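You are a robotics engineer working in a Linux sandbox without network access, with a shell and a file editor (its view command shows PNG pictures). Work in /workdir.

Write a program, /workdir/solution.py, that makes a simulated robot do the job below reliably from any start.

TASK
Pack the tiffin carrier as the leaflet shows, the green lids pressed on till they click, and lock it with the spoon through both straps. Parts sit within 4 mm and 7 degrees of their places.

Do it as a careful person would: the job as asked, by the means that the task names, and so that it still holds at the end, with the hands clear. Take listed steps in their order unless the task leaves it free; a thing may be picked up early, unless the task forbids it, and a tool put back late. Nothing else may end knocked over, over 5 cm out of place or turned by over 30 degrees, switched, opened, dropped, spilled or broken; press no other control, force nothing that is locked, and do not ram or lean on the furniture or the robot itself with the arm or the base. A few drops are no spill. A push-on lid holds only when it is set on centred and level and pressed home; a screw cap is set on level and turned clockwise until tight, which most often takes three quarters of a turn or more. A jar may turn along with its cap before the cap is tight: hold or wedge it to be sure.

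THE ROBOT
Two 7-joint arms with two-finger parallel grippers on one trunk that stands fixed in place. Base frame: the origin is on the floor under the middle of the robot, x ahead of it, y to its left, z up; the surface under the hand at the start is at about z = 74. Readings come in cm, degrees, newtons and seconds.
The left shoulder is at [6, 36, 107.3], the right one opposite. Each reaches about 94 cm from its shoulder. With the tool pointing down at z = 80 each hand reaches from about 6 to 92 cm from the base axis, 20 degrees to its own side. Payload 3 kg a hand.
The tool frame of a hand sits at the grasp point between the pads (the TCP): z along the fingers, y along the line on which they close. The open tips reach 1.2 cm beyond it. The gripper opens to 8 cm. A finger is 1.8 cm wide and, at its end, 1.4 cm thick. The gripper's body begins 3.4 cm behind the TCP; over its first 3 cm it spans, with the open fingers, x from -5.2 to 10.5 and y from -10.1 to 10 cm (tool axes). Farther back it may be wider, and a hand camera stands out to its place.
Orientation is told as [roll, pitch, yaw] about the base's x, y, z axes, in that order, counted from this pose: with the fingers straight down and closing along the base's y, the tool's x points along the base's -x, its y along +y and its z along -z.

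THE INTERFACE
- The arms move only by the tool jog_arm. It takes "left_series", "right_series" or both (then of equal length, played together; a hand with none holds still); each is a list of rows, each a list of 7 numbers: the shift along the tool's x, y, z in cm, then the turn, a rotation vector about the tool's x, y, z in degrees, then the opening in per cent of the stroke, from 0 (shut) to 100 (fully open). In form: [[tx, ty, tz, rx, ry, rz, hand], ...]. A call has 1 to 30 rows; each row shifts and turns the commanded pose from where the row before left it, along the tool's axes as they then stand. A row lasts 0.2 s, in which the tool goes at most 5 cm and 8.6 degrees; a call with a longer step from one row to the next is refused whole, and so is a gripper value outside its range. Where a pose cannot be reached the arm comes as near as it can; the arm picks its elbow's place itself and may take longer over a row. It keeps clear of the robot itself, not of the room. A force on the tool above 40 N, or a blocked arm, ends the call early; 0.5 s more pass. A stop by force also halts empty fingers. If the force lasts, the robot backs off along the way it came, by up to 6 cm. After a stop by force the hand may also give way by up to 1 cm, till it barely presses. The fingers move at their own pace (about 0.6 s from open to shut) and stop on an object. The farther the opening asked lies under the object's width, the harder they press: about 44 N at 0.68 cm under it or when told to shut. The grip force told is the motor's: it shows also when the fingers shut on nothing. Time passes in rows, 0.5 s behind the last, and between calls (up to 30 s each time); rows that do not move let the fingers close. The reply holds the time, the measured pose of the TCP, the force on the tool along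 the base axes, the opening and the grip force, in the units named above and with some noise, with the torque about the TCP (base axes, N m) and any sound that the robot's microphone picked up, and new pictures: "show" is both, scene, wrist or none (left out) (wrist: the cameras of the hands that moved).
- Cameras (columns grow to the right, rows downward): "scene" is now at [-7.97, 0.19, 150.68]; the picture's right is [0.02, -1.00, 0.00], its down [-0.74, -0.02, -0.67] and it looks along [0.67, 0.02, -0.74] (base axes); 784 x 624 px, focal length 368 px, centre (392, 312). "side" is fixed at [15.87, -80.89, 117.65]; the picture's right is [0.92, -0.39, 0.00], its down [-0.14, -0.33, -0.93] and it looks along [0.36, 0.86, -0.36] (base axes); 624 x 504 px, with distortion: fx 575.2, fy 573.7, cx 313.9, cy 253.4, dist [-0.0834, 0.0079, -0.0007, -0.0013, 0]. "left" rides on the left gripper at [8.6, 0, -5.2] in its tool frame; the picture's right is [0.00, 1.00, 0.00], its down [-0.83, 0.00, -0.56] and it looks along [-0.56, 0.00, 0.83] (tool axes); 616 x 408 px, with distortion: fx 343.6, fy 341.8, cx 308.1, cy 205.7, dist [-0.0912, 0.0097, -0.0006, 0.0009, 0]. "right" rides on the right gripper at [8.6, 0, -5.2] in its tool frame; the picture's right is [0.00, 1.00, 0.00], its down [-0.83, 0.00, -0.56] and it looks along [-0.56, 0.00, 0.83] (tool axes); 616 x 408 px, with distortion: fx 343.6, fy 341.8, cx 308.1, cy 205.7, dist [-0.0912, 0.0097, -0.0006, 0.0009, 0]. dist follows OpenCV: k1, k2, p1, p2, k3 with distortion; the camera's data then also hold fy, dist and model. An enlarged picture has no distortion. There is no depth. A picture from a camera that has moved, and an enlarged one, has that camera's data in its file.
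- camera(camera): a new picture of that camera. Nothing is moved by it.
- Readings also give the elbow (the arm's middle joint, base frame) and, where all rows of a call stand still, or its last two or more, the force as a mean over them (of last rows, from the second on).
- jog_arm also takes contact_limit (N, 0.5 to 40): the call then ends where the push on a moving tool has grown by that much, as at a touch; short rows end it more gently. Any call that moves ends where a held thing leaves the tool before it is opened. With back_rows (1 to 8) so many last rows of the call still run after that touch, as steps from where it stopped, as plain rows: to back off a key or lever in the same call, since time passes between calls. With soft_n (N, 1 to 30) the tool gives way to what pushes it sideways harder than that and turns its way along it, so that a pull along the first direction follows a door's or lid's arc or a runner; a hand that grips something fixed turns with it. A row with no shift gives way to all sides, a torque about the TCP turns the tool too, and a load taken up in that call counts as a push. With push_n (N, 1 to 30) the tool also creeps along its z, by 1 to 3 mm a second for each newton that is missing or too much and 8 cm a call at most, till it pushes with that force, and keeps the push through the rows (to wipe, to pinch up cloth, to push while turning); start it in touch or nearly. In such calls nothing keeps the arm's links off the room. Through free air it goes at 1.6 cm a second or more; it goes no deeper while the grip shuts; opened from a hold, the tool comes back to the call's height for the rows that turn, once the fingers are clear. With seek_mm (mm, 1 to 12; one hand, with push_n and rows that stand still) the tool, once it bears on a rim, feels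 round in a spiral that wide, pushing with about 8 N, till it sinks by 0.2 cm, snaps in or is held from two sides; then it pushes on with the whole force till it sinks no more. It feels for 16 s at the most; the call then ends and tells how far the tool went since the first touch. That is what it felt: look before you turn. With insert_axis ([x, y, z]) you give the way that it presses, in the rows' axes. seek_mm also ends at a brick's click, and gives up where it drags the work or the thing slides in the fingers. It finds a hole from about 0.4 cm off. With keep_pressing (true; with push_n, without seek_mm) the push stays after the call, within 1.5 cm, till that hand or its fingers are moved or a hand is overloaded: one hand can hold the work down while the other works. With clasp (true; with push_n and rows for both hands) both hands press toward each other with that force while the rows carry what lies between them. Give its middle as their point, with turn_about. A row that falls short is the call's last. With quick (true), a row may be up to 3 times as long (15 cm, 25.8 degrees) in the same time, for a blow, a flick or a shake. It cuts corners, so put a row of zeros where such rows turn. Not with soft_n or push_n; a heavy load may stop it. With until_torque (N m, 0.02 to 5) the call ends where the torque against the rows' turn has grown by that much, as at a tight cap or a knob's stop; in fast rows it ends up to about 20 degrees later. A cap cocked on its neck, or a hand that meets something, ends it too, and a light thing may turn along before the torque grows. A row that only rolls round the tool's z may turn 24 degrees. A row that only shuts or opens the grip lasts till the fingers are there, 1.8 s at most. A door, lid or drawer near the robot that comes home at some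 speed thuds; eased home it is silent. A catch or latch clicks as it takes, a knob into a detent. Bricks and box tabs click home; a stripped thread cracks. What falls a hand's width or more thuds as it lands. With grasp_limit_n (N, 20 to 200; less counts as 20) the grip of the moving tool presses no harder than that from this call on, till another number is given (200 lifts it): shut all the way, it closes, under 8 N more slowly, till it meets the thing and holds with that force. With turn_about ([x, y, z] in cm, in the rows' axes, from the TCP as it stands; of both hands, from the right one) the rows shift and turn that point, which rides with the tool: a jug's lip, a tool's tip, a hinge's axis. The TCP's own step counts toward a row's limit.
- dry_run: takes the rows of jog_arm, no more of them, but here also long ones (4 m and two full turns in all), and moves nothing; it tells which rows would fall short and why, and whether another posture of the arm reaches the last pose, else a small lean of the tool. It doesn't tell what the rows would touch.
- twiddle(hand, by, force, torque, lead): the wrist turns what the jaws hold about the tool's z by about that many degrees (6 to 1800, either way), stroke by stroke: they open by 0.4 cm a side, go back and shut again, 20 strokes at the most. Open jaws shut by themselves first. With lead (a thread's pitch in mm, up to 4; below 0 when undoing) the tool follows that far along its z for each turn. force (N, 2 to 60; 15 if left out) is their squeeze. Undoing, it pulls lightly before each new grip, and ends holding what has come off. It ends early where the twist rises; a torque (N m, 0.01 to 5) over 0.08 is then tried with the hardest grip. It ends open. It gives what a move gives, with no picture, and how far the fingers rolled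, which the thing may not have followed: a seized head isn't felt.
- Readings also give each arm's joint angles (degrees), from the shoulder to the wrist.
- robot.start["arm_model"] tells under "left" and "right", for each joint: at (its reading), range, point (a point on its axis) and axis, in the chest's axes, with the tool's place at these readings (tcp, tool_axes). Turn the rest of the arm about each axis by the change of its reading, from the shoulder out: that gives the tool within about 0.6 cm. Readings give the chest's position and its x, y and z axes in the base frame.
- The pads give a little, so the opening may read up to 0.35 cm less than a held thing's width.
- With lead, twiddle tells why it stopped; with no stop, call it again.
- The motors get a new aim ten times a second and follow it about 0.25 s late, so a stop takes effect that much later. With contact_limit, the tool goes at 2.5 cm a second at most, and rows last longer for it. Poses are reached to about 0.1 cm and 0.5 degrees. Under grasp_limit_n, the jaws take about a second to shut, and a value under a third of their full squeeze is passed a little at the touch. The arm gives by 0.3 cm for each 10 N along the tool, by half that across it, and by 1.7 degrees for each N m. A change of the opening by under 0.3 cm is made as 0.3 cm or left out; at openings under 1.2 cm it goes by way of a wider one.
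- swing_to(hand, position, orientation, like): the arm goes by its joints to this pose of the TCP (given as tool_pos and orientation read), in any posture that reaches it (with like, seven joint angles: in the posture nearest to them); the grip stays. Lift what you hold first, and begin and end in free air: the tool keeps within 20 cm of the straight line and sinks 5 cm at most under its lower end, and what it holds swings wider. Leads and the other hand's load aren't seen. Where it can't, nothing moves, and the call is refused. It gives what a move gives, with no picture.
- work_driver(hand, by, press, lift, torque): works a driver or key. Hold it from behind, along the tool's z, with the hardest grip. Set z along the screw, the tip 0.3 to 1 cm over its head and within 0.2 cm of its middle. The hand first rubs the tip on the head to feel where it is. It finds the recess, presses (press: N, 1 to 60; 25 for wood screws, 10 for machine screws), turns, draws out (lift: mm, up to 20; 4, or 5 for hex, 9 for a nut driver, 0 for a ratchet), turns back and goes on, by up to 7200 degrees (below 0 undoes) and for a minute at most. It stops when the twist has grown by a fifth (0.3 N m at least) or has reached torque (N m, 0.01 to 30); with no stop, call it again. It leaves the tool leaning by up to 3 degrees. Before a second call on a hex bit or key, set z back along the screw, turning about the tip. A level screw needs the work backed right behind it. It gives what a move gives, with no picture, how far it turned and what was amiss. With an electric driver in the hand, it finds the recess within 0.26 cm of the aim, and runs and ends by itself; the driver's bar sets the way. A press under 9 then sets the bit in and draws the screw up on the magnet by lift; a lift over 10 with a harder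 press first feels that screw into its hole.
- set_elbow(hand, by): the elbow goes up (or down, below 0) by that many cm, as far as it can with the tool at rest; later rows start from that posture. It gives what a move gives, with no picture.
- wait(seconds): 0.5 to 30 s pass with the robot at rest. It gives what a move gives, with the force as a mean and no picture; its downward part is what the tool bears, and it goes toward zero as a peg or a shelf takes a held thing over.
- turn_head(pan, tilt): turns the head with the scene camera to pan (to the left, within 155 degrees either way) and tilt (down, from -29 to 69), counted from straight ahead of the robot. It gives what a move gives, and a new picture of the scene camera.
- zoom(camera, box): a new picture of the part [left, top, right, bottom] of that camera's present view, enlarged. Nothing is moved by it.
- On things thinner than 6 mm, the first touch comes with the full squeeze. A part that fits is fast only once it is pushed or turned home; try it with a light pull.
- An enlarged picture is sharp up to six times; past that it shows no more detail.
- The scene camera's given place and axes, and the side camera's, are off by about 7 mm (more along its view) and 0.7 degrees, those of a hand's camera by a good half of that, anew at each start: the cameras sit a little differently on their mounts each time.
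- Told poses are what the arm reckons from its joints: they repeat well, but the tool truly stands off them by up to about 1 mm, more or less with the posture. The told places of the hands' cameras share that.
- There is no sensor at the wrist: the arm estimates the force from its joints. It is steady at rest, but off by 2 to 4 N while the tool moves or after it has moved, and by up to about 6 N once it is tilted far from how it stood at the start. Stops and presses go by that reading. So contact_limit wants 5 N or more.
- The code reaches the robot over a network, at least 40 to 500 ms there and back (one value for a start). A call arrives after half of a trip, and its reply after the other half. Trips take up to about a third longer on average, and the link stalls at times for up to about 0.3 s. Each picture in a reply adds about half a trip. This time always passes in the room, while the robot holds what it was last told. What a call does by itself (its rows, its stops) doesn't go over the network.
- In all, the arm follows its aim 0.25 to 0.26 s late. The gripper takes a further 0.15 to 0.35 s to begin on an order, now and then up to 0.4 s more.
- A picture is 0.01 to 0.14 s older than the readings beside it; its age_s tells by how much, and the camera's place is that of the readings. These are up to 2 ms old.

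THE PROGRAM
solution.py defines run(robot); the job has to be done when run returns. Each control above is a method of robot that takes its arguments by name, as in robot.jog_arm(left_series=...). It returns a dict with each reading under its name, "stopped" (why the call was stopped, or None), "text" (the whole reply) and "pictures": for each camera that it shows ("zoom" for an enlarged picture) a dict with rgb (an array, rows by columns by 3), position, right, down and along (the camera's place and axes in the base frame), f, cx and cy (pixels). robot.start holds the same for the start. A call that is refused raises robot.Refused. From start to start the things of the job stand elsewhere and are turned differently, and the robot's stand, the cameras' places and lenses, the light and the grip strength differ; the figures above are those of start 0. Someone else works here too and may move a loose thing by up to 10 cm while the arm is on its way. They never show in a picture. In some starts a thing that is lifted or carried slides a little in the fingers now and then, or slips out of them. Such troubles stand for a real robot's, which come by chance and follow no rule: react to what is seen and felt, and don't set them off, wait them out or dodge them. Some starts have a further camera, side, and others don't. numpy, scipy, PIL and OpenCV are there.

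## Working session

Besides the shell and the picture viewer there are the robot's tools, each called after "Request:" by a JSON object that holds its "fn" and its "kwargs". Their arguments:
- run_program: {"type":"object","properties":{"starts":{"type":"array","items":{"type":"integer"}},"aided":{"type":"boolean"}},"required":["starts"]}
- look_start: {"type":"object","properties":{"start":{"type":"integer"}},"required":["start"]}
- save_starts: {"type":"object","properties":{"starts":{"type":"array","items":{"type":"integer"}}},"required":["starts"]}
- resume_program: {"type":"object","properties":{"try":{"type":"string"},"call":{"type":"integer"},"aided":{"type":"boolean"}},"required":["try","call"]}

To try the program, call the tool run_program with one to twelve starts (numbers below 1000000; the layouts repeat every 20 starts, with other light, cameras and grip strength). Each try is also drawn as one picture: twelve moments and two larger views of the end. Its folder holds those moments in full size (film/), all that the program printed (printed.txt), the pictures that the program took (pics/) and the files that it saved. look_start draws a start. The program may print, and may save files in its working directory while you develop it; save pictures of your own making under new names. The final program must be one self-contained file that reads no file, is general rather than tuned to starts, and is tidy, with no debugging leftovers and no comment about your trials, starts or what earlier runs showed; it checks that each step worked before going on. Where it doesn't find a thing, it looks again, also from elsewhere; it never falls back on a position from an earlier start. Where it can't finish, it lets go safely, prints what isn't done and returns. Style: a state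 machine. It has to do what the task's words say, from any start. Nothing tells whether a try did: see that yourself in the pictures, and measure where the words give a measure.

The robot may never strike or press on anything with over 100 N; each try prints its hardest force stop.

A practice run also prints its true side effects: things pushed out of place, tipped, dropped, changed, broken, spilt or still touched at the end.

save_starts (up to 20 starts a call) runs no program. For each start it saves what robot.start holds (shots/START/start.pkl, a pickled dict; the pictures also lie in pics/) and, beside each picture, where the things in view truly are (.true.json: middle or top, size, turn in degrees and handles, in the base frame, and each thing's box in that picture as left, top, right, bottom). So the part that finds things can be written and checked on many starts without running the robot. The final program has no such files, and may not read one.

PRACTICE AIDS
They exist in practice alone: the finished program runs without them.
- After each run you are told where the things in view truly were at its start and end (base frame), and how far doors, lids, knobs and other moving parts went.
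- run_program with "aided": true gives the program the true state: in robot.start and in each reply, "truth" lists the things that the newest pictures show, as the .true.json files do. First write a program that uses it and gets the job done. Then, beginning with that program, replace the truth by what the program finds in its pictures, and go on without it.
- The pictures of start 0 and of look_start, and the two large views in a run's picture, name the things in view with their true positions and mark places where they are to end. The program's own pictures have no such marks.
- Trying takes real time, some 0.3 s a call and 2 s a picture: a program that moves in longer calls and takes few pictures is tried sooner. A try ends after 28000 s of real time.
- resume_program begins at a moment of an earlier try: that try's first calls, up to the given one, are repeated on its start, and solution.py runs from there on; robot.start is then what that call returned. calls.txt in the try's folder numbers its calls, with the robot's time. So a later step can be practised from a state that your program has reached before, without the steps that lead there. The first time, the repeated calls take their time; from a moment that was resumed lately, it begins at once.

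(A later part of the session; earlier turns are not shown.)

```bash
cd /workdir && cat src/p3_arm.py src/p4_world.py src/p5_plan.py
```

```text
# ---------------------------------------------------------------- the arms

class Slipped(Exception):
    """What a hand held has left it."""


class Blocked(Exception):
    """A hand met something on a way that was thought to be free."""


class Link:
    """The robot, its latest readings and the number of clicks that it has heard."""

    def __init__(self, robot):
        self.robot = robot
        self.state = robot.start
        self.clicks = 0

    def call(self, control, **arguments):
        reply = getattr(self.robot, control)(**arguments)
        self.state = {**self.state, **reply}
        self.clicks += any(line.startswith("heard") and ("snap" in line or "click" in line)
                           for line in reply["text"].splitlines())
        return reply

    def picture(self, camera, middle=None, span=None):
        """A camera's picture, or the enlarged part around a pixel."""
        if middle is None:
            return self.call("camera", camera=camera)["pictures"][camera]
        size = np.array(self.robot.start["pictures"][camera]["rgb"].shape[1::-1])
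        half = size * span / 2
        middle = np.clip(middle, half, size - half)
        corners = [int(value) for value in (*(middle - half), *(middle + half))]
        return self.call("zoom", camera=camera, box=corners)["pictures"]["zoom"]


class Arm:
    """One arm and its hand; load is the width of what it carries, or 0."""

    def __init__(self, link, side):
        self.link, self.side = link, side
        self.sign = 1 if side == "left" else -1
        self.opening, self.load = 8.0, 0.0
        self.mount = np.eye(4)
        start = link.robot.start
        model = start["arm_model"][side]
        chest = shift(*start["chest position"])
        chest[:3, :3] = np.array(start["chest axes"]).T
        self.home = np.array(model["at"], float)
        self.limits = np.array(model["range"], float)
        self.points = apply(chest, model["point"])
        self.axes = unit(np.array(model["axis"]) @ chest[:3, :3].T)
        tool = shift(*model["tcp"])
        tool[:3, :3] = Rotation.from_matrix(np.array(model["tool_axes"]).T).as_matrix()
        self.tool = chest @ tool

    def reading(self, name):
        return self.link.state[f"{self.side}_{name}"]

    @property
    def pose(self):
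        pose = shift(*self.reading("tool_pos"))
        pose[:3, :3] = Rotation.from_euler("xyz", self.reading("orientation"), True).as_matrix()
        return pose @ DOWN

    @property
    def width(self):
        return self.reading("width")

    @property
    def holds(self):
        return self.reading("gripper_force") > 1.0 and self.width > 0.12

    def look(self, target=None, hiders=()):
        """The view of the hand's camera, enlarged around a target if one is given."""
        hiders = [*fingers(self.pose, self.width), *hiders]
        if target is None:
            return View(self.link.picture(self.side), self.mount, hiders)
        middle = Camera(self.pose @ LENS, self.mount).project(target)[0]
        return View(self.link.picture(self.side, middle, 0.5), self.mount, hiders)

    def azimuth(self, pose):
        x, y = pose[:2, 3] - self.points[0, :2]
        return np.degrees(np.arctan2(y, x))

    def split(self, pose, near=None):
        """Position, yaw and tilt of a pose; the yaw is the one by near, else by the wrist's middle."""
        if near is None:
            near = self.azimuth(pose) + self.sign * self.limits[6].mean()
        level = pose @ DOWN
        yaw = near + wrap(yaw_of(level) - near)
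        return np.r_[pose[:3, 3], yaw, turn_of(turn(z=-yaw) @ level)]

    def chain(self, angles):
        """The joints' points and axes, and the tool's pose, at these joint angles."""
        pose, points, axes = np.eye(4), [], []
        for point, axis, angle in zip(self.points, self.axes, angles - self.home):
            points.append(pose[:3, :3] @ point + pose[:3, 3])
            axes.append(pose[:3, :3] @ axis)
            step = turn(*(axis * angle))
            step[:3, 3] = point - step[:3, :3] @ point
            pose = pose @ step
        return np.array(points), np.array(axes), pose @ self.tool

    def solve(self, pose):
        """Joint angles that give the pose with the elbow as high as may be, or None."""
        low, high = (self.limits + (3, -3)).T
        angles = np.array([-self.sign * self.azimuth(pose), 10, 0, 110, 0, 60, 0], float)
        angles[6] = self.sign * (self.split(pose)[3] - self.azimuth(pose))
        for _ in range(40):
            angles = np.clip(angles, low, high)
            points, axes, tool = self.chain(angles)
            error = np.r_[pose[:3, 3] - tool[:3, 3], 0.5 * turn_of(pose @ inverse(tool)),
                          -0.01 * angles[2]]
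            slope = np.vstack([np.radians(np.cross(axes, tool[:3, 3] - points)).T, 0.5 * axes.T,
                               0.01 * np.eye(7)[2]])
            for _ in range(2):
                step = np.linalg.solve(slope.T @ slope + 1e-5 * np.eye(7), slope.T @ error)
                slope[:, (angles <= low) & (step < 0) | (angles >= high) & (step > 0)] = 0.0
            if np.abs(step).max() < 0.5:
                return angles if np.abs(error[:6]).max() < 0.4 else None
            angles = angles + step * min(1.0, 20.0 / np.abs(step).max())
        return None

    def links(self, angles):
        """Points along the middle of the wrist and the forearm."""
        points, axes, _ = self.chain(angles)
        wrist = points[5] + np.outer((-6, 0, 6), axes[5])
        return np.vstack([wrist, np.linspace(points[5], points[3], 6)[1:]])

    def body(self, hand):
        """Points on the hand and the forearm, with the hand at that pose."""
        points = [apply(hand, PALM.room), *(finger.room for finger in fingers(hand, self.width))]
        angles = self.solve(hand)
        if angles is not None:
            points += [middle + box(*[(-4.0, 4.0)] * 3) for middle in self.links(angles)]
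        return np.vstack(points)

    def strain(self, pose, obstacles):
        """How awkward the pose is for the arm: 0 is easy, and infinity cannot be done."""
        angles = self.solve(pose)
        if angles is None or abs(angles[2]) > 80:
            return np.inf
        tall = obstacles[obstacles[:, 2] > pose[2, 3] + 6]
        if len(tall) and np.linalg.norm(tall[:, None] - self.links(angles), axis=2).min() < 7.0:
            return np.inf
        spare = np.minimum(angles - self.limits[:, 0], self.limits[:, 1] - angles)
        return (abs(angles[2]) / 80 + np.maximum(1 - spare / 25, 0).sum()
                + max(0.0, 70 - angles[3]) / 30)

    def jog(self, rows, **options):
        grip = 100.0 * self.opening / 8.0
        series = [[*map(float, row), grip] for row in rows]
        reply = self.link.call("jog_arm", **{self.side + "_series": series}, **options)
        slack = "left the tool" in (reply["stopped"] or "") and not self.holds
        if self.load and (slack or self.width < self.load - 0.18):
            self.load = 0.0
            raise Slipped
        return reply["stopped"]

    def grip(self, opening):
        self.opening, self.load = opening, 0.0
        self.jog(np.zeros((3, 6)))

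    def take(self, opening):
        """Shuts to the opening, and further bit by bit till the jaws press a little."""
        self.grip(opening)
        for less in (0.05, 0.1, 0.16, 0.24, 0.35):
            if self.reading("gripper_force") > 1.2:
                break
            self.grip(opening + 0.5)
            self.grip(opening - less)

    def move(self, goal, step=3.5, unwind=False, **options):
        """Goes straight to the goal, and tells whether nothing stopped it.

        It turns the short way, or with unwind the way that the wrist allows. What is held level
        at both ends stays level."""
        wrist = self.sign * self.reading("joint angles")[6]
        here = self.split(self.pose, self.azimuth(self.pose) + wrist)
        there = self.split(goal, None if unwind else here[3])
        for _ in range(12):
            change = there - here
            count = 1 + int(max(np.linalg.norm(change[:3]) / step,
                                (abs(change[3]) + np.linalg.norm(change[4:])) / 8.0))
            last = count <= 28
            batch = np.linspace(here, there, count + 1)[1:None if last else min(count, 31)]
            poses = [upright(stop[:3], stop[3]) @ turn(*stop[4:]) @ DOWN for stop in batch]
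            moves = [inverse(a) @ b for a, b in zip([self.pose, *poses], poses)]
            rows = [np.r_[move[:3, 3], turn_of(move)] for move in moves]
            stopped = self.jog(rows + [np.zeros(6)] * (2 * last), **options)
            if stopped and "left the tool" not in stopped:
                return False
            if last and not stopped:
                return True
            done = np.argmin([self.miss(pose) for pose in poses]) if stopped else -1
            here = self.split(self.pose, batch[done][3])
        return False

    def swing(self, goal):
        """Goes to the goal by its joints, in its plain posture, if that way stays high enough."""
        now, angles = np.array(self.reading("joint angles")), self.solve(goal)
        if angles is None or min(self.chain(between)[2][2, 3]
                                 for between in np.linspace(now, angles, 12)) < CRUISE - 2.5:
            return False
        orientation = Rotation.from_matrix((goal @ DOWN)[:3, :3]).as_euler("xyz", True)
        try:
            reply = self.link.call("swing_to", hand=self.side, position=goal[:3, 3].tolist(),
                                   orientation=orientation.tolist(), like=angles.tolist())
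        except self.link.robot.Refused:
            return False
        if reply["stopped"]:
            raise Blocked
        return True

    def travel(self, goal):
        """Goes to the goal over the top of everything."""
        up, over = (raised(pose, max(pose[2, 3], CRUISE)) for pose in (self.pose, goal))
        if (self.miss(up) > 1.0 or abs(self.width - self.opening) > 0.5 and not self.load):
            if not self.move(up):
                raise Blocked
        if self.load or not self.swing(over):
            if not self.move(over, unwind=True):
                raise Blocked
            self.lift_elbow()
        if goal[2, 3] < CRUISE and not self.move(goal, step=2.5):
            raise Blocked

    def park(self):
        """Goes out of the way of the other arm and of the head's camera."""
        place = hand_pose((32, 62 * self.sign, CRUISE + 5))
        if self.miss(place) > 3.0:
            self.travel(place)

    def miss(self, goal):
        """How far the hand is from the goal; a degree counts as 0.15 cm."""
        error = inverse(goal) @ self.pose
        return max(np.linalg.norm(error[:3, 3]), 0.15 * np.linalg.norm(turn_of(error)))

    def settle(self, goal):
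        """Goes to a goal close by as exactly as it can, and tells whether it is there."""
        for _ in range(3):
            if self.miss(goal) < 0.045 or not self.move(goal, step=1.5):
                break
        return self.miss(goal) < 0.25

    def feel(self, goal, limit=6.0):
        """Goes on till the goal or till it is held up, gently at the end; returns what is missing."""
        way = goal[:3, 3] - self.pose[:3, 3]
        missing, way = np.linalg.norm(way), unit(way)
        for _ in range(4):
            free = missing < 1.5 or self.move(shift(*-way) @ goal, step=0.5, contact_limit=limit)
            free = free and self.move(goal, step=0.2, contact_limit=limit)
            before, missing = missing, (goal[:3, 3] - self.pose[:3, 3]) @ way
            if free or missing < 0.3 or missing > before - 0.2:
                break
        return missing

    def lift_elbow(self):
        """Brings the elbow back up where turns of the wrist have swung it out."""
        angles = self.solve(self.pose)
        if angles is not None:
            sunk = self.chain(angles)[0][3, 2] - self.reading("elbow")[2]
            if sunk > 2.0:
                self.link.call("set_elbow", hand=self.side, by=float(sunk))


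# ---------------------------------------------------------------- what is where

FOUND = 0.35
FAR = (11.0, 15.0)
SPOON_REST = 0.9
KINDS = (*FIXTURES, "rice tin", "tiffin lid", "chutney pot", "green lid", "empty tin", "carrier",
         "inner plate", "handle", "spoon", "idli")


class World:
    """The fixtures, the loose parts and the carrier, each where it was last seen."""

    def __init__(self):
        self.things = []
        self.carrier = Thing("carrier", shift(z=TABLE), Stack([Thing("frame", np.eye(4))]))

    def named(self, *names):
        return [thing for thing in self.things if thing.name in names]

    def others(self, *but):
        """The things that can hide something."""
        return [thing for thing in self.things if thing not in but and thing.name not in TRAYS]

    def obstacles(self, *but):
        rooms = [thing.room for thing in self.things if thing not in but]
        return np.vstack([np.zeros((0, 3)), *rooms])

    def floor(self, pose):
        """The height of the tray or the table under a pose."""
        for tray in self.named(*TRAYS):
            if np.abs(inverse(tray.pose) @ pose)[:2, 3].max() < 15.5:
                return TRAY_FLOOR
        return TABLE

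    def in_carrier(self, thing):
        return thing.pose[2, 3] > TABLE + 2.5 or (
            thing is not self.carrier and gap(thing.pose, self.carrier.pose) < 4.0)

    def levels(self, thing):
        """The heights at which the thing may stand."""
        if self.in_carrier(thing):
            return [thing.pose[2, 3]]
        floor = self.floor(thing.pose)
        return [floor + SPOON_REST, floor] if thing.name == "spoon" else [floor]

    def pack(self, part):
        self.carrier.shape = Stack([*self.carrier.shape.parts, part])

    def forget(self, thing):
        self.things = [other for other in self.things if other is not thing]

    def find(self, views, name, count=1):
        """Adds up to count things of a kind that the views show, and tells whether it did."""
        if name == "carrier":
            seed = self.carrier
        elif name in FIXTURES:
            seed = Thing(name, upright((0, 0, TABLE), -90))
        else:
            seed = Thing(name, shift(z=TRAY_FLOOR + SPOON_REST * (name == "spoon")))
        others = self.named(*TRAYS) if name in TRAYS else self.others()
        if name == "carrier" and len(seed.shape.parts) > 1:
            matches = [refine(view, seed.at(seed.pose), others, *FAR) for view in views]
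            candidates = [(match.likeness, match.thing) for match in matches]
        else:
            candidates = detect(views, seed, others)
        found = []
        for likeness, thing in sorted(candidates, key=lambda pair: -pair[0]):
            apart = all(gap(thing.pose, other.pose) > 3.5 for other in (*others, *found))
            if apart and likeness > (0.2 if name in FIXTURES else FOUND) and len(found) < count:
                found.append(thing)
        if found and name == "carrier":
            self.carrier.pose, found = found[0].pose, [self.carrier]
        self.things += found
        return bool(found)

    def locate(self, view, thing, hiders=()):
        """Corrects a thing's pose if the view shows it close by, and tells whether it does."""
        others = [*self.others(thing), *hiders]
        near, far = (max((refine(view, thing.at(raised(thing.pose, z)), others, *reach)
                          for z in self.levels(thing)), key=lambda match: match.likeness)
                     for reach in ((), FAR if thing is self.carrier else (2.5, 8.0)))
        match = far if far.likeness > near.likeness + 0.08 else near
        if match.likeness > FOUND:
            thing.pose = match.thing.pose
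        return match.likeness > FOUND

    def follow(self, view, thing):
        """Looks all over the view for a thing that has been moved, and tells whether it is there."""
        known = self.things
        self.forget(thing)
        if self.find([view], thing.name):
            return True
        self.things = known
        return False

    def vantage(self, arm, pose, wanted, held=()):
        """The hand's pose, shifted sideways to where its camera sees the wanted things best."""
        def sight(hand):
            hiders = [*fingers(hand, arm.opening), *(part.at(hand @ part.pose) for part in held)]
            camera = Camera(hand @ LENS, arm.mount, hiders)
            shares = [camera.share(thing, self.others(thing)) for thing in wanted]
            return min(shares) + np.mean(shares) - 0.005 * gap(hand, pose)

        hands = [shift(*offset) @ pose for offset in grid((-10, 10), (-10, 10), 5.0)]
        obstacles = self.obstacles()
        return next((hand for hand in sorted(hands, key=sight, reverse=True)
                     if arm.strain(hand, obstacles) < 2.0), pose)


def fit_free(sightings, thing, others, starts, freedom):
    """Fits a part that may be tilted, from each start in turn till one fits well."""
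    freedom = np.multiply(freedom, [1] * 5 + [1 if thing.shape.period else 0.01])
    best = 0.0, thing.pose
    for start in starts:
        trial = thing.at(start.copy())
        matches = fit([(view, trial) for view in sightings], {trial: freedom}, others, (), (10, 5, 3))
        likeness = np.mean([match.likeness for match in matches])
        if likeness > best[0] + 0.02:
            best = likeness, trial.pose
        if likeness > 0.62:
            break
    return best


# ---------------------------------------------------------------- planning

def hold(on, at=(0, 0, 0), lean=0.0):
    """The hand's pose in a part's frame that puts the tool's point `at` on the part's point `on`."""
    pose = hand_pose((0, 0, 0), 0.0, lean)
    pose[:3, 3] = np.array(on) - pose[:3, :3] @ at
    return pose


class Handling(NamedTuple):
    """How a kind of part is taken and put in.

    wide, tight and loose are the openings for taking it, holding it and letting it go; width is
    what the jaws read with it. drop is the height over its place at which it is let go.
    A guided part runs along the straps on its way down. cants are the sideways tilts with which
    the part may go in, so that the hand's camera gets past a strap."""
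    holds: list
    wide: float
    tight: float
    width: float
    loose: float
    drop: float
    guided: bool = False
    cants: tuple = (0.0,)


TIN = Handling([hold((0, y, 4.9)) for y in (-5.33, 5.33)], 2.4, 0.0, 0.34, 1.6, -0.1, True)
HANDLING = {
    "rice tin": TIN,
    "empty tin": TIN,
    "inner plate": Handling([hold((0, 0, 0.9), (-0.3, 0, 0.7), -1.5)], 3.4, 0.0, 1.67, 2.4, 0.0),
    "chutney pot": Handling([hold((0, 0, 2.6), (0.65, 0, -0.2), 13.5)], 5.4, 3.6, 3.9, 4.4, 0.45,
                            cants=(-5.3, 5.3)),
    "green lid": Handling([hold((0, 0, 1.1), (0.55, 0, 0.63), 15)], 6.0, 4.3, 4.56, 5.0, 0.7),
    "idli": Handling([hold((0, 0, 1.1), (0.4, 0, 0.75), 17)], 6.0, 4.35, 4.25, 4.85, 0.8),
    "tiffin lid": Handling([hold((0, 0, 2.3), lean=lean) for lean in (0, 15)],
                           4.0, 0.0, 2.28, 3.4, -0.1, True),
    "handle": Handling([hold((0, 0, BAR + 0.3))], 3.4, 0.0, 1.46, 3.0, -0.05, True),
    "spoon": Handling([hold((0, 0, 0.73), (0, 0, 0.4), lean) for lean in (-18, -9, 0)],
                      4.2, 0.0, 2.82, 4.2, 0.0),
}
PRESS = hold((0, 0, 1.1), (-0.8, 0, 1.2), 14)


class Step(NamedTuple):
    """A part, the part that it goes on, its height in the carrier and its way from the middle."""
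    name: str
    base: str
    height: float
    seat: float = 0.0


STEPS = [
    Step("rice tin", "frame", 0.4),
    Step("inner plate", "rice tin", 3.2),
    Step("empty tin", "frame", 5.0),
    *[Step("chutney pot", "empty tin", 5.6, SEAT)] * 2,
    *[Step("green lid", "chutney pot", 7.8)] * 2,
    Step("empty tin", "frame", 9.6),
    *[Step("idli", "empty tin", 10.2, SEAT)] * 2,
    Step("tiffin lid", "empty tin", 14.2),
    Step("handle", "frame", SHOULDER),
    Step("spoon", "frame", 16.78, -9.7),
]
SPOON_WAY = 16.0


class Plan(NamedTuple):
    """An arm takes a thing, turned by twist, with a hold, to a place in the carrier's frame.

    take and put tell how hard the two ends are; release is the pose in which it lets go."""
    take: float
    put: float
    arm: Arm
    thing: Thing
    twist: np.ndarray
    hold: np.ndarray
    place: np.ndarray
    release: np.ndarray


def twists(name):
    """The turns that leave a part as it was."""
    return [turn(z=angle) for angle in np.arange(0.0, 360.0, SHAPES[name].period or 15.0)]


def entry(name, place):
    """Where a part is held before it goes to its place."""
    return place @ shift(x=-SPOON_WAY) if name == "spoon" else raised(place, STRAP_TOP + 0.7)


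def free_seats(parts, step):
    """For each free seat of the step, the poses in which the part may sit there."""
    bases = [part.pose for part in parts if part.name == step.base]
    for base, side in itertools.product(bases, (0, 180) if step.seat else (0,)):
        spot = raised(base @ turn(z=side) @ shift(x=step.seat), step.height)
        taken = any(np.linalg.norm(part.pose[:3, 3] - spot[:3, 3]) < 1.0
                    for part in parts if part.name == step.name)
        if not taken and base[2, 3] > bases[-1][2, 3] - 1.0:
            yaw = yaw_of(spot) if SHAPES[step.name].period else 0.0
            yield [upright(spot[:3, 3], yaw) @ twist for twist in twists(step.name)]


def easiest(arm, ways, opening, obstacles):
    """The cost and the number of the easiest of the ways; each is a list of hand poses."""
    rooms = [min(clearance(hand, opening, obstacles) for hand in way) for way in ways]
    best = np.inf, 0
    for index in np.argsort(rooms)[::-1]:
        cost = 8.0 * np.exp(-rooms[index] / 0.4)
        if rooms[index] < -0.15 or cost > best[0] - 0.05:
            break
        hands = *ways[index], raised(ways[index][-1], CRUISE)
        best = min(best, (cost + max(arm.strain(hand, obstacles) for hand in hands), index))
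    return best


def best_plan(arms, world, step):
    """The easiest way to do the step, or else to lift its part; None if there is none.

    Of two seats, the harder one comes first, while there is still a choice of parts."""
    handling, carrier = HANDLING[step.name], world.carrier
    seats = list(free_seats(carrier.shape.parts, step))
    misplaced = [thing for thing in world.named(step.name) if world.in_carrier(thing)]
    opening = handling.loose if misplaced else handling.wide
    turns = twists(step.name)
    plans = [[] for _ in seats]
    for arm, grasp in itertools.product(arms, handling.holds):
        takes = []
        for thing in misplaced or world.named(step.name):
            ways = [[thing.pose @ twist @ grasp] for twist in turns]
            cost, index = easiest(arm, ways, opening, world.obstacles(thing))
            cost += 0.03 * max(0.0, -arm.sign * (thing.pose[1, 3] - carrier.pose[1, 3]))
            takes.append((cost, thing, turns[index]))
        take, thing, twist = min(takes, key=lambda option: option[0])
        for options, places in zip(plans, seats) if take < np.inf else ():
            ends = [(place, shift(z=handling.drop) @ place @ turn(x=cant))
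                    for place in places for cant in handling.cants]
            ways = [[carrier.pose @ pose @ grasp for pose in (release, entry(step.name, release))]
                    for _, release in ends]
            put, index = easiest(arm, ways, handling.loose, world.obstacles(*misplaced))
            options.append(Plan(take, put, arm, thing, twist, grasp, *ends[index]))

    def cost(plan):
        return plan.take + min(plan.put, 100.0)

    best = sorted((min(options, key=cost) for options in plans if options), key=cost)
    best = [plan for plan in best if plan.put < np.inf] or best
    return next(iter(best if step.name == "spoon" else best[::-1]), None)


def press_pose(arms, world, lid):
    """The arm and the hand's pose that press a lid best, or None."""
    ways = [[upright(lid.pose[:3, 3], yaw_of(world.carrier.pose)) @ twist @ PRESS]
            for twist in twists(lid.name)]
    options = [(*easiest(arm, ways, 0.0, world.obstacles()), arm) for arm in arms]
    cost, index, arm = min(options, key=lambda option: option[0] + 0.3 * (option[2] is not arms[0]))
    return (arm, ways[index][0]) if cost < np.inf else None


def resting_place(arm, world, name, in_hand, near):
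    """A free pose on or between the trays, close to near, where the arm can put a part down."""
    trays = np.vstack([tray.room for tray in world.named(*TRAYS)] or [np.zeros((1, 3))])
    obstacles = world.obstacles()
    taken = cKDTree(obstacles[:, :2])
    spots = grid(*np.c_[trays.min(axis=0) + 5, trays.max(axis=0) - 5][:2], 2.0)
    for spot in sorted(spots, key=lambda spot: gap(shift(*spot), near)):
        for yaw in range(0, 360, 45):
            pose = upright(spot + (0, 0, world.floor(shift(*spot))), yaw_of(near) + yaw)
            hand = pose @ inverse(in_hand)
            if (taken.query(apply(pose, SHAPES[name].room[::5])[:, :2])[0].min() > 3.0
                    and clearance(hand, HANDLING[name].wide, obstacles) > 1.0
                    and arm.strain(hand, obstacles) < 1.5):
                return pose
    return None


def side_look(helper, holder, world, spoon, way):
    """Where the other arm sees the spoon's tip from the side, clear of the holder's way; or None."""
    obstacles = np.vstack([world.obstacles(), spoon.room, *map(holder.body, way)])
    hiders = [Thing("palm", way[0], PALM), *fingers(way[0], holder.width)]
    tip = apply(spoon.pose, SPOON_TIP)
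    options = []
    for distance, slope, aside in itertools.product((27, 35), (20, 32), range(0, 360, 15)):
        aslant = np.cos(np.radians(aside)) ** 2
        hand = look_pose(tip, distance, yaw_of(spoon.pose) + aside, slope)
        room = clearance(hand, helper.width, obstacles, 6.0) if aslant < 0.8 else 0.0
        strain = helper.strain(hand, obstacles) if room > 3.5 else np.inf
        if strain < np.inf:
            share = Camera(hand @ LENS, helper.mount, hiders).share(spoon, world.others())
            options.append((strain + 2 * aslant + distance / 20 + slope / 30 - 0.3 * room - 2 * share
                            + gap(hand, shift(*helper.points[0])) / 50, hand))
    return min(options, key=lambda option: option[0], default=(0, None))[1]
```

```bash
cd /workdir && cat src/p6_job.py; cat dev/wrap.py
```

```text
# ---------------------------------------------------------------- the state machine

VISITS = 9
ANY_WAY = (0.3, 0.3, 0.3, 4.0, 4.0, 2.0)
UP_OR_DOWN = (0.003, 0.1, 0.5, 0.3, 4.0, 0.01)
FEELERS = [(0, 0), (0, 0), (0.15, 0), (-0.15, 0), (0, 0.25), (0, -0.25), (0.3, 0), (-0.3, 0)]


class Job:
    """Each state is a method that does its piece of the work and returns the next state."""

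    def __init__(self, robot):
        self.link = Link(robot)
        self.arms = [Arm(self.link, side) for side in ("left", "right")]
        self.world = World()
        self.head_mount, self.calibrated = np.eye(4), False
        self.todo = list(STEPS)
        self.visits = collections.Counter()
        self.plan = self.in_hand = self.origin = self.last_seen = None
        self.head_view = self.side_mount = self.lid = None
        self.clicks = 0

    def run(self):
        state = self.survey
        while state is not None:
            self.visits[state] += 1
            if self.visits[state] > VISITS:
                state = self.give_up
            try:
                state = state()
            except Slipped:
                state = self.recover
            except (Blocked, self.link.robot.Refused):
                state = self.back_off

    # ---- what the states share

    @property
    def step(self):
        return self.todo[0]

    @property
    def handling(self):
        return HANDLING[self.step.name]

    @property
    def arm(self):
        return self.plan.arm

    @property
    def held(self):
        return Thing(self.step.name, self.arm.pose @ self.in_hand)

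    def other(self, arm):
        return self.arms[arm is self.arms[0]]

    def hand_for(self, pose):
        """The hand's pose that gives the held part a pose in the carrier's frame.

        After jams it feels around that pose, across the way in."""
        tight, wide = FEELERS[self.visits[self.unjam] % len(FEELERS)]
        feeler = shift(0, wide, tight) if self.step.name == "spoon" else shift(tight, wide, 0)
        return self.world.carrier.pose @ feeler @ pose @ inverse(self.in_hand)

    def overview(self):
        """The head's whole view and enlarged parts of it, with the arms out of the way."""
        for arm in self.arms:
            arm.park()
        whole = View(self.link.picture("scene"), self.head_mount)
        middles = whole.project(box((52,), (24, -8, -40), (TABLE + 3,)))[0]
        return whole, [View(self.link.picture("scene", middle, 0.34), self.head_mount)
                       for middle in middles]

    def look_down(self, arm, target, distance, aside, slope):
        """The hand camera's view of a point from over everything, or None if it cannot get there."""
        heading = arm.azimuth(shift(*target)) + arm.sign * aside
        obstacles = self.world.obstacles()
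        for extra in (0, 3, 6, 9):
            hand = look_pose(target, distance + extra, heading, slope)
            if (hand[2, 3] > TABLE + 23 and clearance(hand, arm.width, obstacles) > 2.5
                    and arm.strain(hand, obstacles) < 2.0):
                self.other(arm).park()
                arm.travel(hand)
                return arm.look()
        return None

    def measure_held(self, view):
        """Corrects the held part's pose in the hand, and tells whether it still sits well there."""
        hand, held, carrier = self.arm.pose, self.held, self.world.carrier
        if view.share(held, [carrier]) < 0.6 * Camera(view.told, view.mount).share(held, ()):
            return True
        guided = self.handling.guided
        starts = [shift(z=-sag) @ held.pose @ turn(y=tilt)
                  for tilt in ((0, 7, -7) if guided else (0,)) for sag in (0, 0.4, 0.8, -0.3)]
        likeness, pose = fit_free([view], held, [carrier], starts, ANY_WAY if guided else UP_OR_DOWN)
        if likeness < FOUND or tilt_of(inverse(held.pose) @ pose) > (15 if guided else 8):
            return False
        if not guided:
            pose[:3, :3] = held.pose[:3, :3]
        self.in_hand = inverse(hand) @ pose
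        return True

    def take_bearings(self):
        """Measures the held part and the carrier in one view; tells whether the part can go in."""
        arm, world, view = self.arm, self.world, self.arm.look()
        if self.step.name != "spoon" and not self.measure_held(view):
            return False
        view.hiders = [*view.hiders, self.held]
        if not world.locate(view, world.carrier):
            world.forget(world.carrier)
            return False
        goal = self.hand_for(self.plan.release)
        obstacles = world.obstacles()
        return (clearance(goal, self.handling.loose, obstacles) > -0.3
                and arm.strain(goal, obstacles) < np.inf)

    # ---- finding things

    def survey(self):
        """Takes stock of the table with the head's camera."""
        whole, parts = self.overview()
        wanted = collections.Counter([*FIXTURES, "carrier", *(step.name for step in self.todo)])
        self.world.things = []
        for name in KINDS:
            if wanted[name]:
                self.world.find([whole] if name in FIXTURES else parts, name, wanted[name])
        self.head_view = whole
        return self.choose if self.calibrated else self.calibrate

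    def calibrate(self):
        """Finds out how the cameras sit, from views all round the parts on each side."""
        world, offsets, seen = self.world, [], []
        loose = world.named(*HANDLING)
        middle = np.mean([thing.pose[1, 3] for thing in world.named("carrier") or loose] or [0.0])
        for arm in self.arms:
            group = [thing for thing in loose if arm.sign * (thing.pose[1, 3] - middle) > 0
                     and world.floor(thing.pose) > TABLE]
            if len(group) < 2:
                return self.survey
            target = np.mean([thing.pose[:3, 3] for thing in group], axis=0) + (0, 0, 2)
            views = [self.look_down(arm, target, 30, aside, slope)
                     for aside, slope in ((90, 75), (10, 60), (-80, 75), (-170, 70))]
            views = [view for view in views if view]
            offsets.append(sweep(views[0], Thing("group", np.eye(4), Stack(group)), (), 5.0))
            for thing in group:
                thing.pose = offsets[-1] @ thing.pose
            group = [thing for thing in group
                     if refine(views[0], thing, world.others(thing), 1.8).likeness > FOUND]
            fit(list(itertools.product(views, group)), {thing: standing(thing) for thing in group},
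                world.others(), [(arm.mount, [0.4] * 6)], (12, 8, 4, 2))
            seen += group
        view = self.head_view
        self.head_mount[:] = inverse(view.told) @ np.mean(offsets, axis=0) @ view.pose
        fit([(view, thing) for thing in seen], {}, (), [(self.head_mount, [0.7] * 6)], (8, 4, 2))
        self.calibrated = True
        return self.survey

    def search(self):
        """Looks for what is missing: where it was, with the head, and all over the table."""
        name = self.step.name if self.world.named("carrier") else "carrier"
        return self.choose if any(self.world.find(views, name) for views in self.sights()) \
            else self.give_up

    def sights(self):
        def from_above(place, *asides):
            arm = self.arms[int(place[1] < 0)]
            views = (self.look_down(arm, place, 36, aside, 75) for aside in asides)
            return ([view] for view in views if view)

        if self.last_seen is not None:
            yield from from_above(raised(self.last_seen, TABLE)[:3, 3], 0, -90)
        yield self.overview()[1]
        for y, x in itertools.product((-50, -25, 0, 25, 50), (45, 70)):
            yield from from_above(np.array([x, y, TABLE]), 0)

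    # ---- taking a part

    def choose(self):
        """Picks the part, the arm and the hold for the next step."""
        if not self.todo:
            return self.finish
        needed = sum(step.name == self.step.name for step in self.todo)
        if not self.world.named("carrier") or len(self.world.named(self.step.name)) < needed:
            return self.search
        self.plan = best_plan(self.arms, self.world, self.step)
        return self.approach if self.plan else self.survey

    def approach(self):
        """Looks at the part and its neighbours from high up, and at the part from close by."""
        arm, world, thing = self.arm, self.world, self.plan.thing
        inside = world.in_carrier(thing)
        arm.opening = self.handling.loose if inside else self.handling.wide
        self.other(arm).park()
        near = [other for other in world.others(thing) if other.name != "leaflet" and not inside
                and gap(other.pose, thing.pose) < (24 if other is world.carrier else 15)]
        wanted = [thing, *(other for other in near if other is world.carrier)]
        arm.travel(world.vantage(arm, raised(self.grasp_pose(), CRUISE), wanted))
        view, moved = arm.look(), False
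        for other in (thing, *near):
            if view.share(other, world.others(other)) > 0.5 and not world.locate(view, other):
                moved |= world.follow(view, other)
        if moved:
            return self.choose
        if not inside:
            arm.travel(shift(z=8) @ self.grasp_pose())
            if not world.locate(arm.look(), thing):
                self.last_seen = thing.pose
                world.forget(thing)
                return self.choose
        return self.grasp

    def grasp_pose(self):
        """The planned hold on the part where it is now, with the finger tips off the floor."""
        hand = self.plan.thing.pose @ self.plan.twist @ self.plan.hold
        tips = apply(hand, box((-0.9, 0.9), (-3.5, 3.5), (1.2,)))[:, 2].min()
        return shift(z=max(0.0, self.world.floor(hand) + 0.12 - tips)) @ hand

    def grasp(self):
        """Feels its way down around the part, and checks that the jaws shut on it."""
        arm, thing, hand = self.arm, self.plan.thing, self.grasp_pose()
        inside = self.world.in_carrier(thing)
        above = raised(hand, CRUISE - 4) if inside else shift(z=3.0) @ hand
        if arm.settle(above) and arm.feel(hand) < 0.4:
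            arm.take(self.handling.tight)
            if arm.holds and abs(arm.width - self.handling.width) < 0.35:
                arm.load = arm.width
                self.in_hand = inverse(arm.pose) @ thing.pose @ self.plan.twist
                self.in_hand[1, 3] = inverse(self.plan.hold)[1, 3]
                self.origin = self.origin if inside else thing.pose @ self.plan.twist
                self.world.forget(thing)
                return self.lift
            arm.grip(self.handling.loose if inside else self.handling.wide)
        arm.move(raised(arm.pose, CRUISE), step=1.5)
        return self.choose

    def lift(self):
        """Takes the part up, or out the way it went in."""
        arm, held = self.arm, self.held
        out = shift(z=4.0) @ held.pose
        if self.world.in_carrier(held):
            carrier = self.world.carrier.pose
            out = carrier @ entry(held.name, inverse(carrier) @ held.pose)
        arm.move(out @ inverse(self.in_hand), step=0.8)
        self.clicks = self.link.clicks
        return self.carry if self.plan.put < np.inf else self.set_aside

    def set_aside(self):
        """Puts the part back, or down where both arms reach it, to be taken anew."""
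        arm, name = self.arm, self.step.name
        pose = self.origin
        if self.plan.put == np.inf or arm.strain(pose @ inverse(self.in_hand),
                                                 self.world.obstacles()) == np.inf:
            pose = resting_place(arm, self.world, name, self.in_hand, upright((50, 0, 0), yaw_of(pose)))
        if pose is None:
            return self.give_up
        self.put_down(pose)
        return self.choose

    def put_down(self, pose):
        arm, hand = self.arm, pose @ inverse(self.in_hand)
        self.other(arm).park()
        arm.travel(shift(z=6.0) @ hand)
        arm.feel(hand)
        arm.grip(self.handling.wide)
        self.world.things.append(Thing(self.step.name, pose))
        arm.move(raised(arm.pose, CRUISE), step=2.0)

    # ---- putting it in

    def carry(self):
        """Brings the part over the carrier, and looks whether that still stands where it did."""
        arm, world = self.arm, self.world
        over = raised(self.hand_for(entry(self.step.name, self.plan.release)), CRUISE)
        arm.travel(world.vantage(arm, over, [world.carrier], [Thing(self.step.name, self.in_hand)]))
        return self.align if self.take_bearings() else self.set_aside

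    def align(self):
        """Lines the part up with its way in, till a look leaves nothing to correct."""
        way_in = entry(self.step.name, self.plan.release)
        if self.arm.pose[2, 3] > CRUISE - 1:
            self.arm.travel(self.hand_for(way_in))
        if self.step.name == "spoon":
            return self.aim_spoon
        for _ in range(3):
            self.arm.settle(self.hand_for(way_in))
            if not self.take_bearings():
                return self.set_aside
            if self.arm.miss(self.hand_for(way_in)) < 0.3:
                break
        return self.lower if self.arm.settle(self.hand_for(way_in)) else self.set_aside

    def lower(self):
        """Takes the part down, and feels whether it gets to its place."""
        arm, handling, release = self.arm, self.handling, self.plan.release
        halt = raised(release, STRAP_TOP - 0.7) if handling.guided else shift(z=2.0) @ release
        if arm.feel(self.hand_for(halt)) > 0.3:
            return self.unjam
        if not handling.guided and self.carrier_moved():
            return self.unjam
        missing = arm.feel(self.hand_for(release))
        return self.release if missing + min(handling.drop, 0.0) < 0.3 else self.unjam

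    def carrier_moved(self):
        """Whether a look from inside the carrier, which is too close to measure it, shows a shift."""
        carrier = self.world.carrier
        before = carrier.pose
        self.world.locate(self.arm.look(hiders=[self.held]), carrier)
        seen, carrier.pose = carrier.pose, before
        return gap(seen, before) > 0.6

    def aim_spoon(self):
        """Measures the spoon against the carrier with both hands' cameras, and corrects its aim."""
        arm, helper, world = self.arm, self.other(self.arm), self.world
        way_in = entry("spoon", self.plan.place)
        way = [self.hand_for(way_in), self.hand_for(self.plan.place)]
        arm.settle(way[0])
        lookout = side_look(helper, arm, world, self.held, way)
        if lookout is None:
            return self.set_aside
        if helper.miss(lookout) > 3.0:
            helper.travel(lookout)
        for _ in range(3):
            self.side_mount = helper.mount.copy()
            view = self.side_view(apply(self.held.pose, SPOON_TIP))
            match = fit([(view, world.carrier)], {}, [self.held], [(view.mount, [0.2] * 6)],
                        (12, 6, 3))[0]
            starts = [arm.pose @ turn(y=tilt) @ self.in_hand for tilt in (0, 1.5, -1.5, 3, -3, 5, -5)]
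            likeness, pose = fit_free([view, arm.look()], self.held, [world.carrier], starts,
                                      np.multiply(ANY_WAY, 0.5))
            if min(match.quality, likeness) < FOUND:
                helper.park()
                return self.carry
            self.in_hand = inverse(arm.pose) @ pose
            error = arm.miss(self.hand_for(way_in))
            arm.settle(self.hand_for(way_in))
            if error < 0.12:
                break
        return self.thread

    def side_view(self, target):
        arm = self.arm
        view = self.other(arm).look(target, [Thing("palm", arm.pose, PALM),
                                             *fingers(arm.pose, arm.width)])
        view.mount = self.side_mount
        return view

    def thread(self):
        """Slides the spoon through the straps, and watches at each that it pushes nothing along."""
        arm, carrier, place = self.arm, self.world.carrier, self.plan.place
        home = self.step.seat + SPOON_TIP[0]
        for tip in (-STRAP + 0.8, STRAP + 0.8):
            if arm.feel(self.hand_for(place @ shift(x=tip - home))) > 0.3:
                return self.unjam
            hole = (0, 0, np.mean(HOLE))
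            view, trial = self.side_view(apply(carrier.pose, hole)), carrier.at(carrier.pose.copy())
            fit([(view, trial)], {trial: [0.5, 0.05, 0.05, 0.1, 2.0, 0.3]}, [self.held], (), (20, 8, 3))
            if abs(apply(inverse(carrier.pose) @ trial.pose, hole)[0]) > 0.35:
                return self.unjam
        return self.release if arm.feel(self.hand_for(place)) < 0.25 else self.unjam

    def unjam(self):
        """Takes a part that did not get to its place back out, for another go."""
        self.withdraw()
        return self.align

    def withdraw(self):
        """If the held part is on its way into the carrier, takes it back out along that way."""
        release = self.plan.release
        start, end = (apply(self.world.carrier.pose, pose[:3, 3])
                      for pose in (entry(self.step.name, release), release))
        out, here = unit(start - end), self.held.pose[:3, 3]
        way = (start - here) @ out
        if way > 0.0 and np.linalg.norm(start - here - way * out) < 4.0:
            self.arm.move(shift(*way * out) @ self.arm.pose, step=0.6)

    def release(self):
        arm, self.last_seen = self.arm, self.held.pose
        arm.grip(self.handling.loose)
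        self.other(arm).park()
        arm.move(shift(z=3.0) @ arm.pose, step=0.5)
        arm.move(raised(arm.pose, CRUISE), step=2.0)
        return self.inspect

    def inspect(self):
        """Looks whether the part sits in its place; if it does, the step is done."""
        arm, world, carrier, name = self.arm, self.world, self.world.carrier, self.step.name
        part = Thing(name, carrier.pose @ self.plan.place)
        arm.opening = 8.0
        self.other(arm).park()
        arm.travel(world.vantage(arm, raised(part.pose @ self.plan.hold, CRUISE), [part, carrier]))
        view = arm.look()
        world.locate(view, carrier, [part])
        place = carrier.pose @ self.plan.place
        starts = [place, sweep(view, part.at(place), [carrier], 1.5),
                  sweep(view, part.at(shift(z=1) @ place), [carrier], 4.0)]
        likeness, pose = fit_free([view], part, [carrier], starts, ANY_WAY)
        if likeness < FOUND:
            return self.choose
        error = inverse(place) @ pose
        pressed = name != "green lid" or self.link.clicks > self.clicks
        if (gap(error, np.eye(4)) > 0.4 or abs(error[2, 3]) > (0.4 if pressed else 0.8)
                or tilt_of(error) > 7):
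            world.things.append(part.at(pose))
            return self.choose
        part.pose = place
        fit([(view, part)], {part: standing(part, 0.2, 1.0)}, [carrier], (), (6, 3))
        if not pressed:
            self.lid = part
            return self.press
        world.pack(part.at(inverse(carrier.pose) @ part.pose))
        self.todo.pop(0)
        self.visits.clear()
        return self.choose

    def press(self):
        """Presses the lid with the shut fingers, harder each time, and listens for its click."""
        choice = press_pose([self.arm, self.other(self.arm)], self.world, self.lid)
        if choice is None:
            return self.give_up
        arm, hand = choice
        self.other(arm).park()
        arm.opening = 0.0
        arm.travel(raised(hand, TABLE + STRAP_TOP + 3))
        arm.settle(raised(hand, TABLE + STRAP_TOP + 3))
        arm.feel(shift(z=1.0) @ hand)
        for limit in (8, 18, 30):
            if self.link.clicks == self.clicks:
                arm.move(shift(z=-0.04 * limit) @ hand, step=0.15, contact_limit=limit)
        arm.move(shift(z=2.0) @ hand, step=0.5)
        arm.move(raised(hand, CRUISE), step=2.0)
        return self.inspect

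    # ---- troubles and ends

    def recover(self):
        """When the grip has gone slack, looks whether the part is gone, and where it must be."""
        arm, self.last_seen = self.arm, self.held.pose
        if abs(arm.width - self.handling.width) < min(0.25, self.handling.width / 2):
            arm.load = arm.width
            self.withdraw()
            if fit_free([arm.look()], self.held, [self.world.carrier], [self.held.pose],
                        UP_OR_DOWN)[0] > FOUND:
                return self.carry
        arm.grip(self.handling.loose)
        arm.move(raised(arm.pose, max(arm.pose[2, 3], CRUISE)), step=1.5)
        return self.inspect

    def back_off(self):
        """After a blocked or refused move, lifts the hands and goes on from what can be seen."""
        for arm in self.arms:
            if arm.load:
                self.withdraw()
            if arm.pose[2, 3] < CRUISE:
                arm.move(raised(arm.pose, CRUISE), step=1.0)
        return self.carry if any(arm.load for arm in self.arms) else self.survey

    def finish(self):
        for arm in self.arms:
            arm.park()
        print("The carrier is packed and locked.")

    def give_up(self):
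        """Puts down what is held, clears the hands and tells what is left."""
        try:
            if self.plan and self.arm.load:
                self.withdraw()
                self.put_down(self.origin)
            for arm in self.arms:
                arm.park()
        except (Slipped, Blocked, self.link.robot.Refused):
            print("The hands could not be cleared.")
        print("Not done:", ", ".join(step.name for step in self.todo) or "nothing")


def run(robot):
    Job(robot).run()


# ======== dev wrapper ========
import pickle, time, traceback, os, sys
cv2.setNumThreads(1)
_N={'tin tray':'tin tray','lunch tray':'lunch tray','tiffin leaflet':'leaflet','tiffin carrier frame':'carrier','rice tin':'rice tin','small inner plate':'inner plate','empty tiffin tin':'empty tin','tiffin lid':'tiffin lid','tiffin handle':'handle','long locking spoon':'spoon','chutney pot':'chutney pot','small white idli':'idli','green pot lid':'green lid'}
_log=open('log.txt','w',buffering=1); _J={}; _calls=[0,0]; _dump=open('fits.pkl','wb')
def L(*a): print(*a,file=_log)
def r2(x,n=2): return str(np.round(np.asarray(x,float),n).tolist()).replace(' ','')
def _truth(thing):
    best=None
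    for t in _J['job'].link.state.get('truth') or []:
        if _N.get(t['name'])==thing.name:
            c=apply(thing.pose,(7.55,0,0) if thing.name=='spoon' else (0,0,0))
            d=np.r_[c[:2]-t['centre'][:2],thing.pose[2,3]-t['foot_top_z'][0]]
            if best is None or np.linalg.norm(d)<np.linalg.norm(best[0]): best=d,t
    if best is None: return ''
    p=thing.shape.period
    return 'err%s'%r2(best[0])+(' yaw%.1f'%(wrap(2*(yaw_of(thing.pose)-best[1]['yaw']))/2) if p else '')+(' TILT%s'%best[1]['tilt'] if best[1]['tilt'] else '')
def _pack(t): return (t.name,t.pose.copy(),[_pack(p) for p in t.shape.parts] if isinstance(t.shape,Stack) else None)
_call=Link.call
def call(self,control,**a):
    try: r=_call(self,control,**a)
    except Exception as e: L('     REFUSED',control,str(e)[:200]); raise
    _calls[0]+=1
    for p in r.get('pictures',{}).values(): _calls[1]+=1; p['file']='p%d%s'%(_calls[1],a.get('camera','s')[0].upper() if control=='zoom' else a.get('camera','s')[0])
    extra=[l for l in r['text'].split('\n') if l.startswith('heard')]
    if r.get('stopped') or extra:
        s='left' if 'left_series' in a else 'right'
        L('     #%d'%_calls[0],control,(r.get('stopped') or '')[:90],extra,'F',r.get(s+'_wrist_force'),r.get(s+'_tool_pos'))
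    j=_J.get('job')
    if j and j.plan and j.todo and j.arm.load and r.get('truth'):
        h=j.arm.pose; c=apply(j.held.pose,j.held.shape.middle)
        ts=[t for t in r['truth'] if _N.get(t['name'])==j.step.name]
        if ts:
            t=min(ts,key=lambda t:np.linalg.norm(np.array(t['centre'])-c)); now=np.r_[apply(inverse(h),t['centre']),t['tilt'],wrap(2*(t['yaw']-yaw_of(h@DOWN)))/2]
            ref=_J.get('inhand')
            if ref is not None and (np.abs(now-ref)>(.2,.2,.2,6.5 if j.step.name=='chutney pot' else 2.5,5)).any(): L('     #%d SLIDE'%_calls[0],j.step.name,_J['state'],r2(now-ref,1),'w',j.arm.width,'z %.0f'%h[2,3]); ref=None
            if ref is None: _J['inhand']=now
    else: _J['inhand']=None
    return r
Link.call=call
_vi=View.__init__
def vi(self,picture,mount,hiders=()):
    _vi(self,picture,mount,hiders); self.file=picture.get('file')
View.__init__=vi
def _rec(tag,views,thing,others,start,score):
    pickle.dump(dict(tag=tag,state=_J.get('state'),views=[(v.file,v.mount.copy(),[_pack(h) for h in v.hiders]) for v in views],thing=_pack(thing),others=[_pack(o) for o in others],start=start,score=score,truth=_J['job'].link.state.get('truth')),_dump); _dump.flush()
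_refine=refine; _last={}
def refine(view,thing,others,*a,**k):
    m=_refine(view,thing,others,*a,**k); _last.setdefault('m',[]).append(m); return m
_locate=World.locate
def locate(self,view,thing,hiders=()):
    old=thing.pose.copy(); _last['m']=[]; ok=_locate(self,view,thing,hiders); m=next((m for m in _last['m'] if m.thing.pose is thing.pose),None) or max(_last['m'],key=lambda m:m.likeness)
    d=inverse(old)@m.thing.pose
    L('   loc',view.file,thing.name,'L%.2f q%.2f n%d'%(m.likeness,m.quality,m.count),'d',r2(d[:3,3]),round(yaw_of(d),1),_truth(m.thing),'' if ok else 'NOT FOUND')
    _rec('loc',[view],m.thing,m.others,old,m.likeness); return ok
World.locate=locate
_find=World.find
def find(self,views,name,count=1):
    n=len(self.things); _last['det']=[]; _last['m']=[]; ok=_find(self,views,name,count)
    L('   find',views[0].file,name,*[r2(t.pose[:2,3],1)+' '+_truth(t) for t in self.things[n:]],r2(sorted([s for s,_ in _last['det']] or [m.likeness for m in _last['m']])[::-1][:4])); _last['m']=[]; return ok
World.find=find
_detect=detect
def detect(*a):
    _last['det']=_detect(*a); return _last['det']
_ff=fit_free
def fit_free(views,thing,others,starts,*a):
    s,p=_ff(views,thing,others,starts,*a); d=inverse(starts[0])@p
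    L('   free',[v.file for v in views],thing.name,'L%.2f'%s,'d',r2(d[:3,3]),r2(turn_of(d),1),_truth(thing.at(p)))
    _rec('free',views,thing.at(p.copy()),others,starts[0].copy(),s); return s,p
_feel=Arm.feel
def feel(self,goal,*a):
    m=_feel(self,goal,*a); L('   feel %.2f'%m,'miss %.2f'%self.miss(goal),'F',self.reading('wrist_force')); return m
Arm.feel=feel
_grip=Arm.grip
def grip(self,o):
    _grip(self,o); L('   grip',o,self.width,self.reading('gripper_force'),'F',self.reading('wrist_force'))
Arm.grip=grip
_travel=Arm.travel
def travel(self,goal):
    _travel(self,goal)
    if self.miss(goal)>.4 or abs(self.reading('joint angles')[2])>55: L('   travel miss %.2f'%self.miss(goal),r2(goal[:3,3],0),r2(self.reading('joint angles'),0))
Arm.travel=travel
_swing=Arm.swing
def swing(self,goal):
    t=self.link.state['time']; ok=_swing(self,goal); a=self.solve(goal)
    if not ok or np.abs(a-self.reading('joint angles')).max()>12: L('   swing',ok,r2(goal[:3,3],0),a is not None and r2(a,0),r2(self.reading('joint angles'),0),'dt %.0f'%(self.link.state['time']-t))
    return ok
Arm.swing=swing
_bp=best_plan
def best_plan(*a):
    p=_bp(*a)
    if p: L('   plan',p.arm.side,'take %.1f put %.1f'%(p.take,p.put),r2(p.thing.pose[:3,3],1),'yaw',round(yaw_of(p.thing.pose@p.twist)),'place',r2(p.place[:3,3]),round(yaw_of(p.place)))
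    return p
best_plan.__doc__=None
def _state(name):
    f=getattr(Job,name)
    def g(self):
        _J['job']=self; _J['state']=name
        L('#%d t=%.0f cpu=%.0f'%(_calls[0],self.link.state['time'],time.process_time()),name.upper(),self.todo[0].name if self.todo else '')
        if name in('search','unjam','set_aside','recover','back_off','give_up') and self.visits[getattr(self,name)]<3: print(name,self.todo[0].name if self.todo else '','#%d'%_calls[0],end='; ')
        if name=='choose' and not self.visits[self.approach] and (SKIP and len(STEPS)-len(self.todo)>=SKIP): return None
        return f(self)
    setattr(Job,name,g)
SKIP=0
for _n in 'survey calibrate search choose approach grasp lift set_aside carry align lower aim_spoon thread unjam release inspect press recover back_off finish give_up'.split():
    if hasattr(Job,_n): _state(_n)
_run=run
def run(robot):
    try: _run(robot)
    except Exception: print(traceback.format_exc()[-900:]); L(traceback.format_exc())
    j=_J['job']; print('t=%.0f cpu=%.0f calls=%d'%(j.link.state['time'],time.process_time(),_calls[0])); _log.close(); _dump.close()
```

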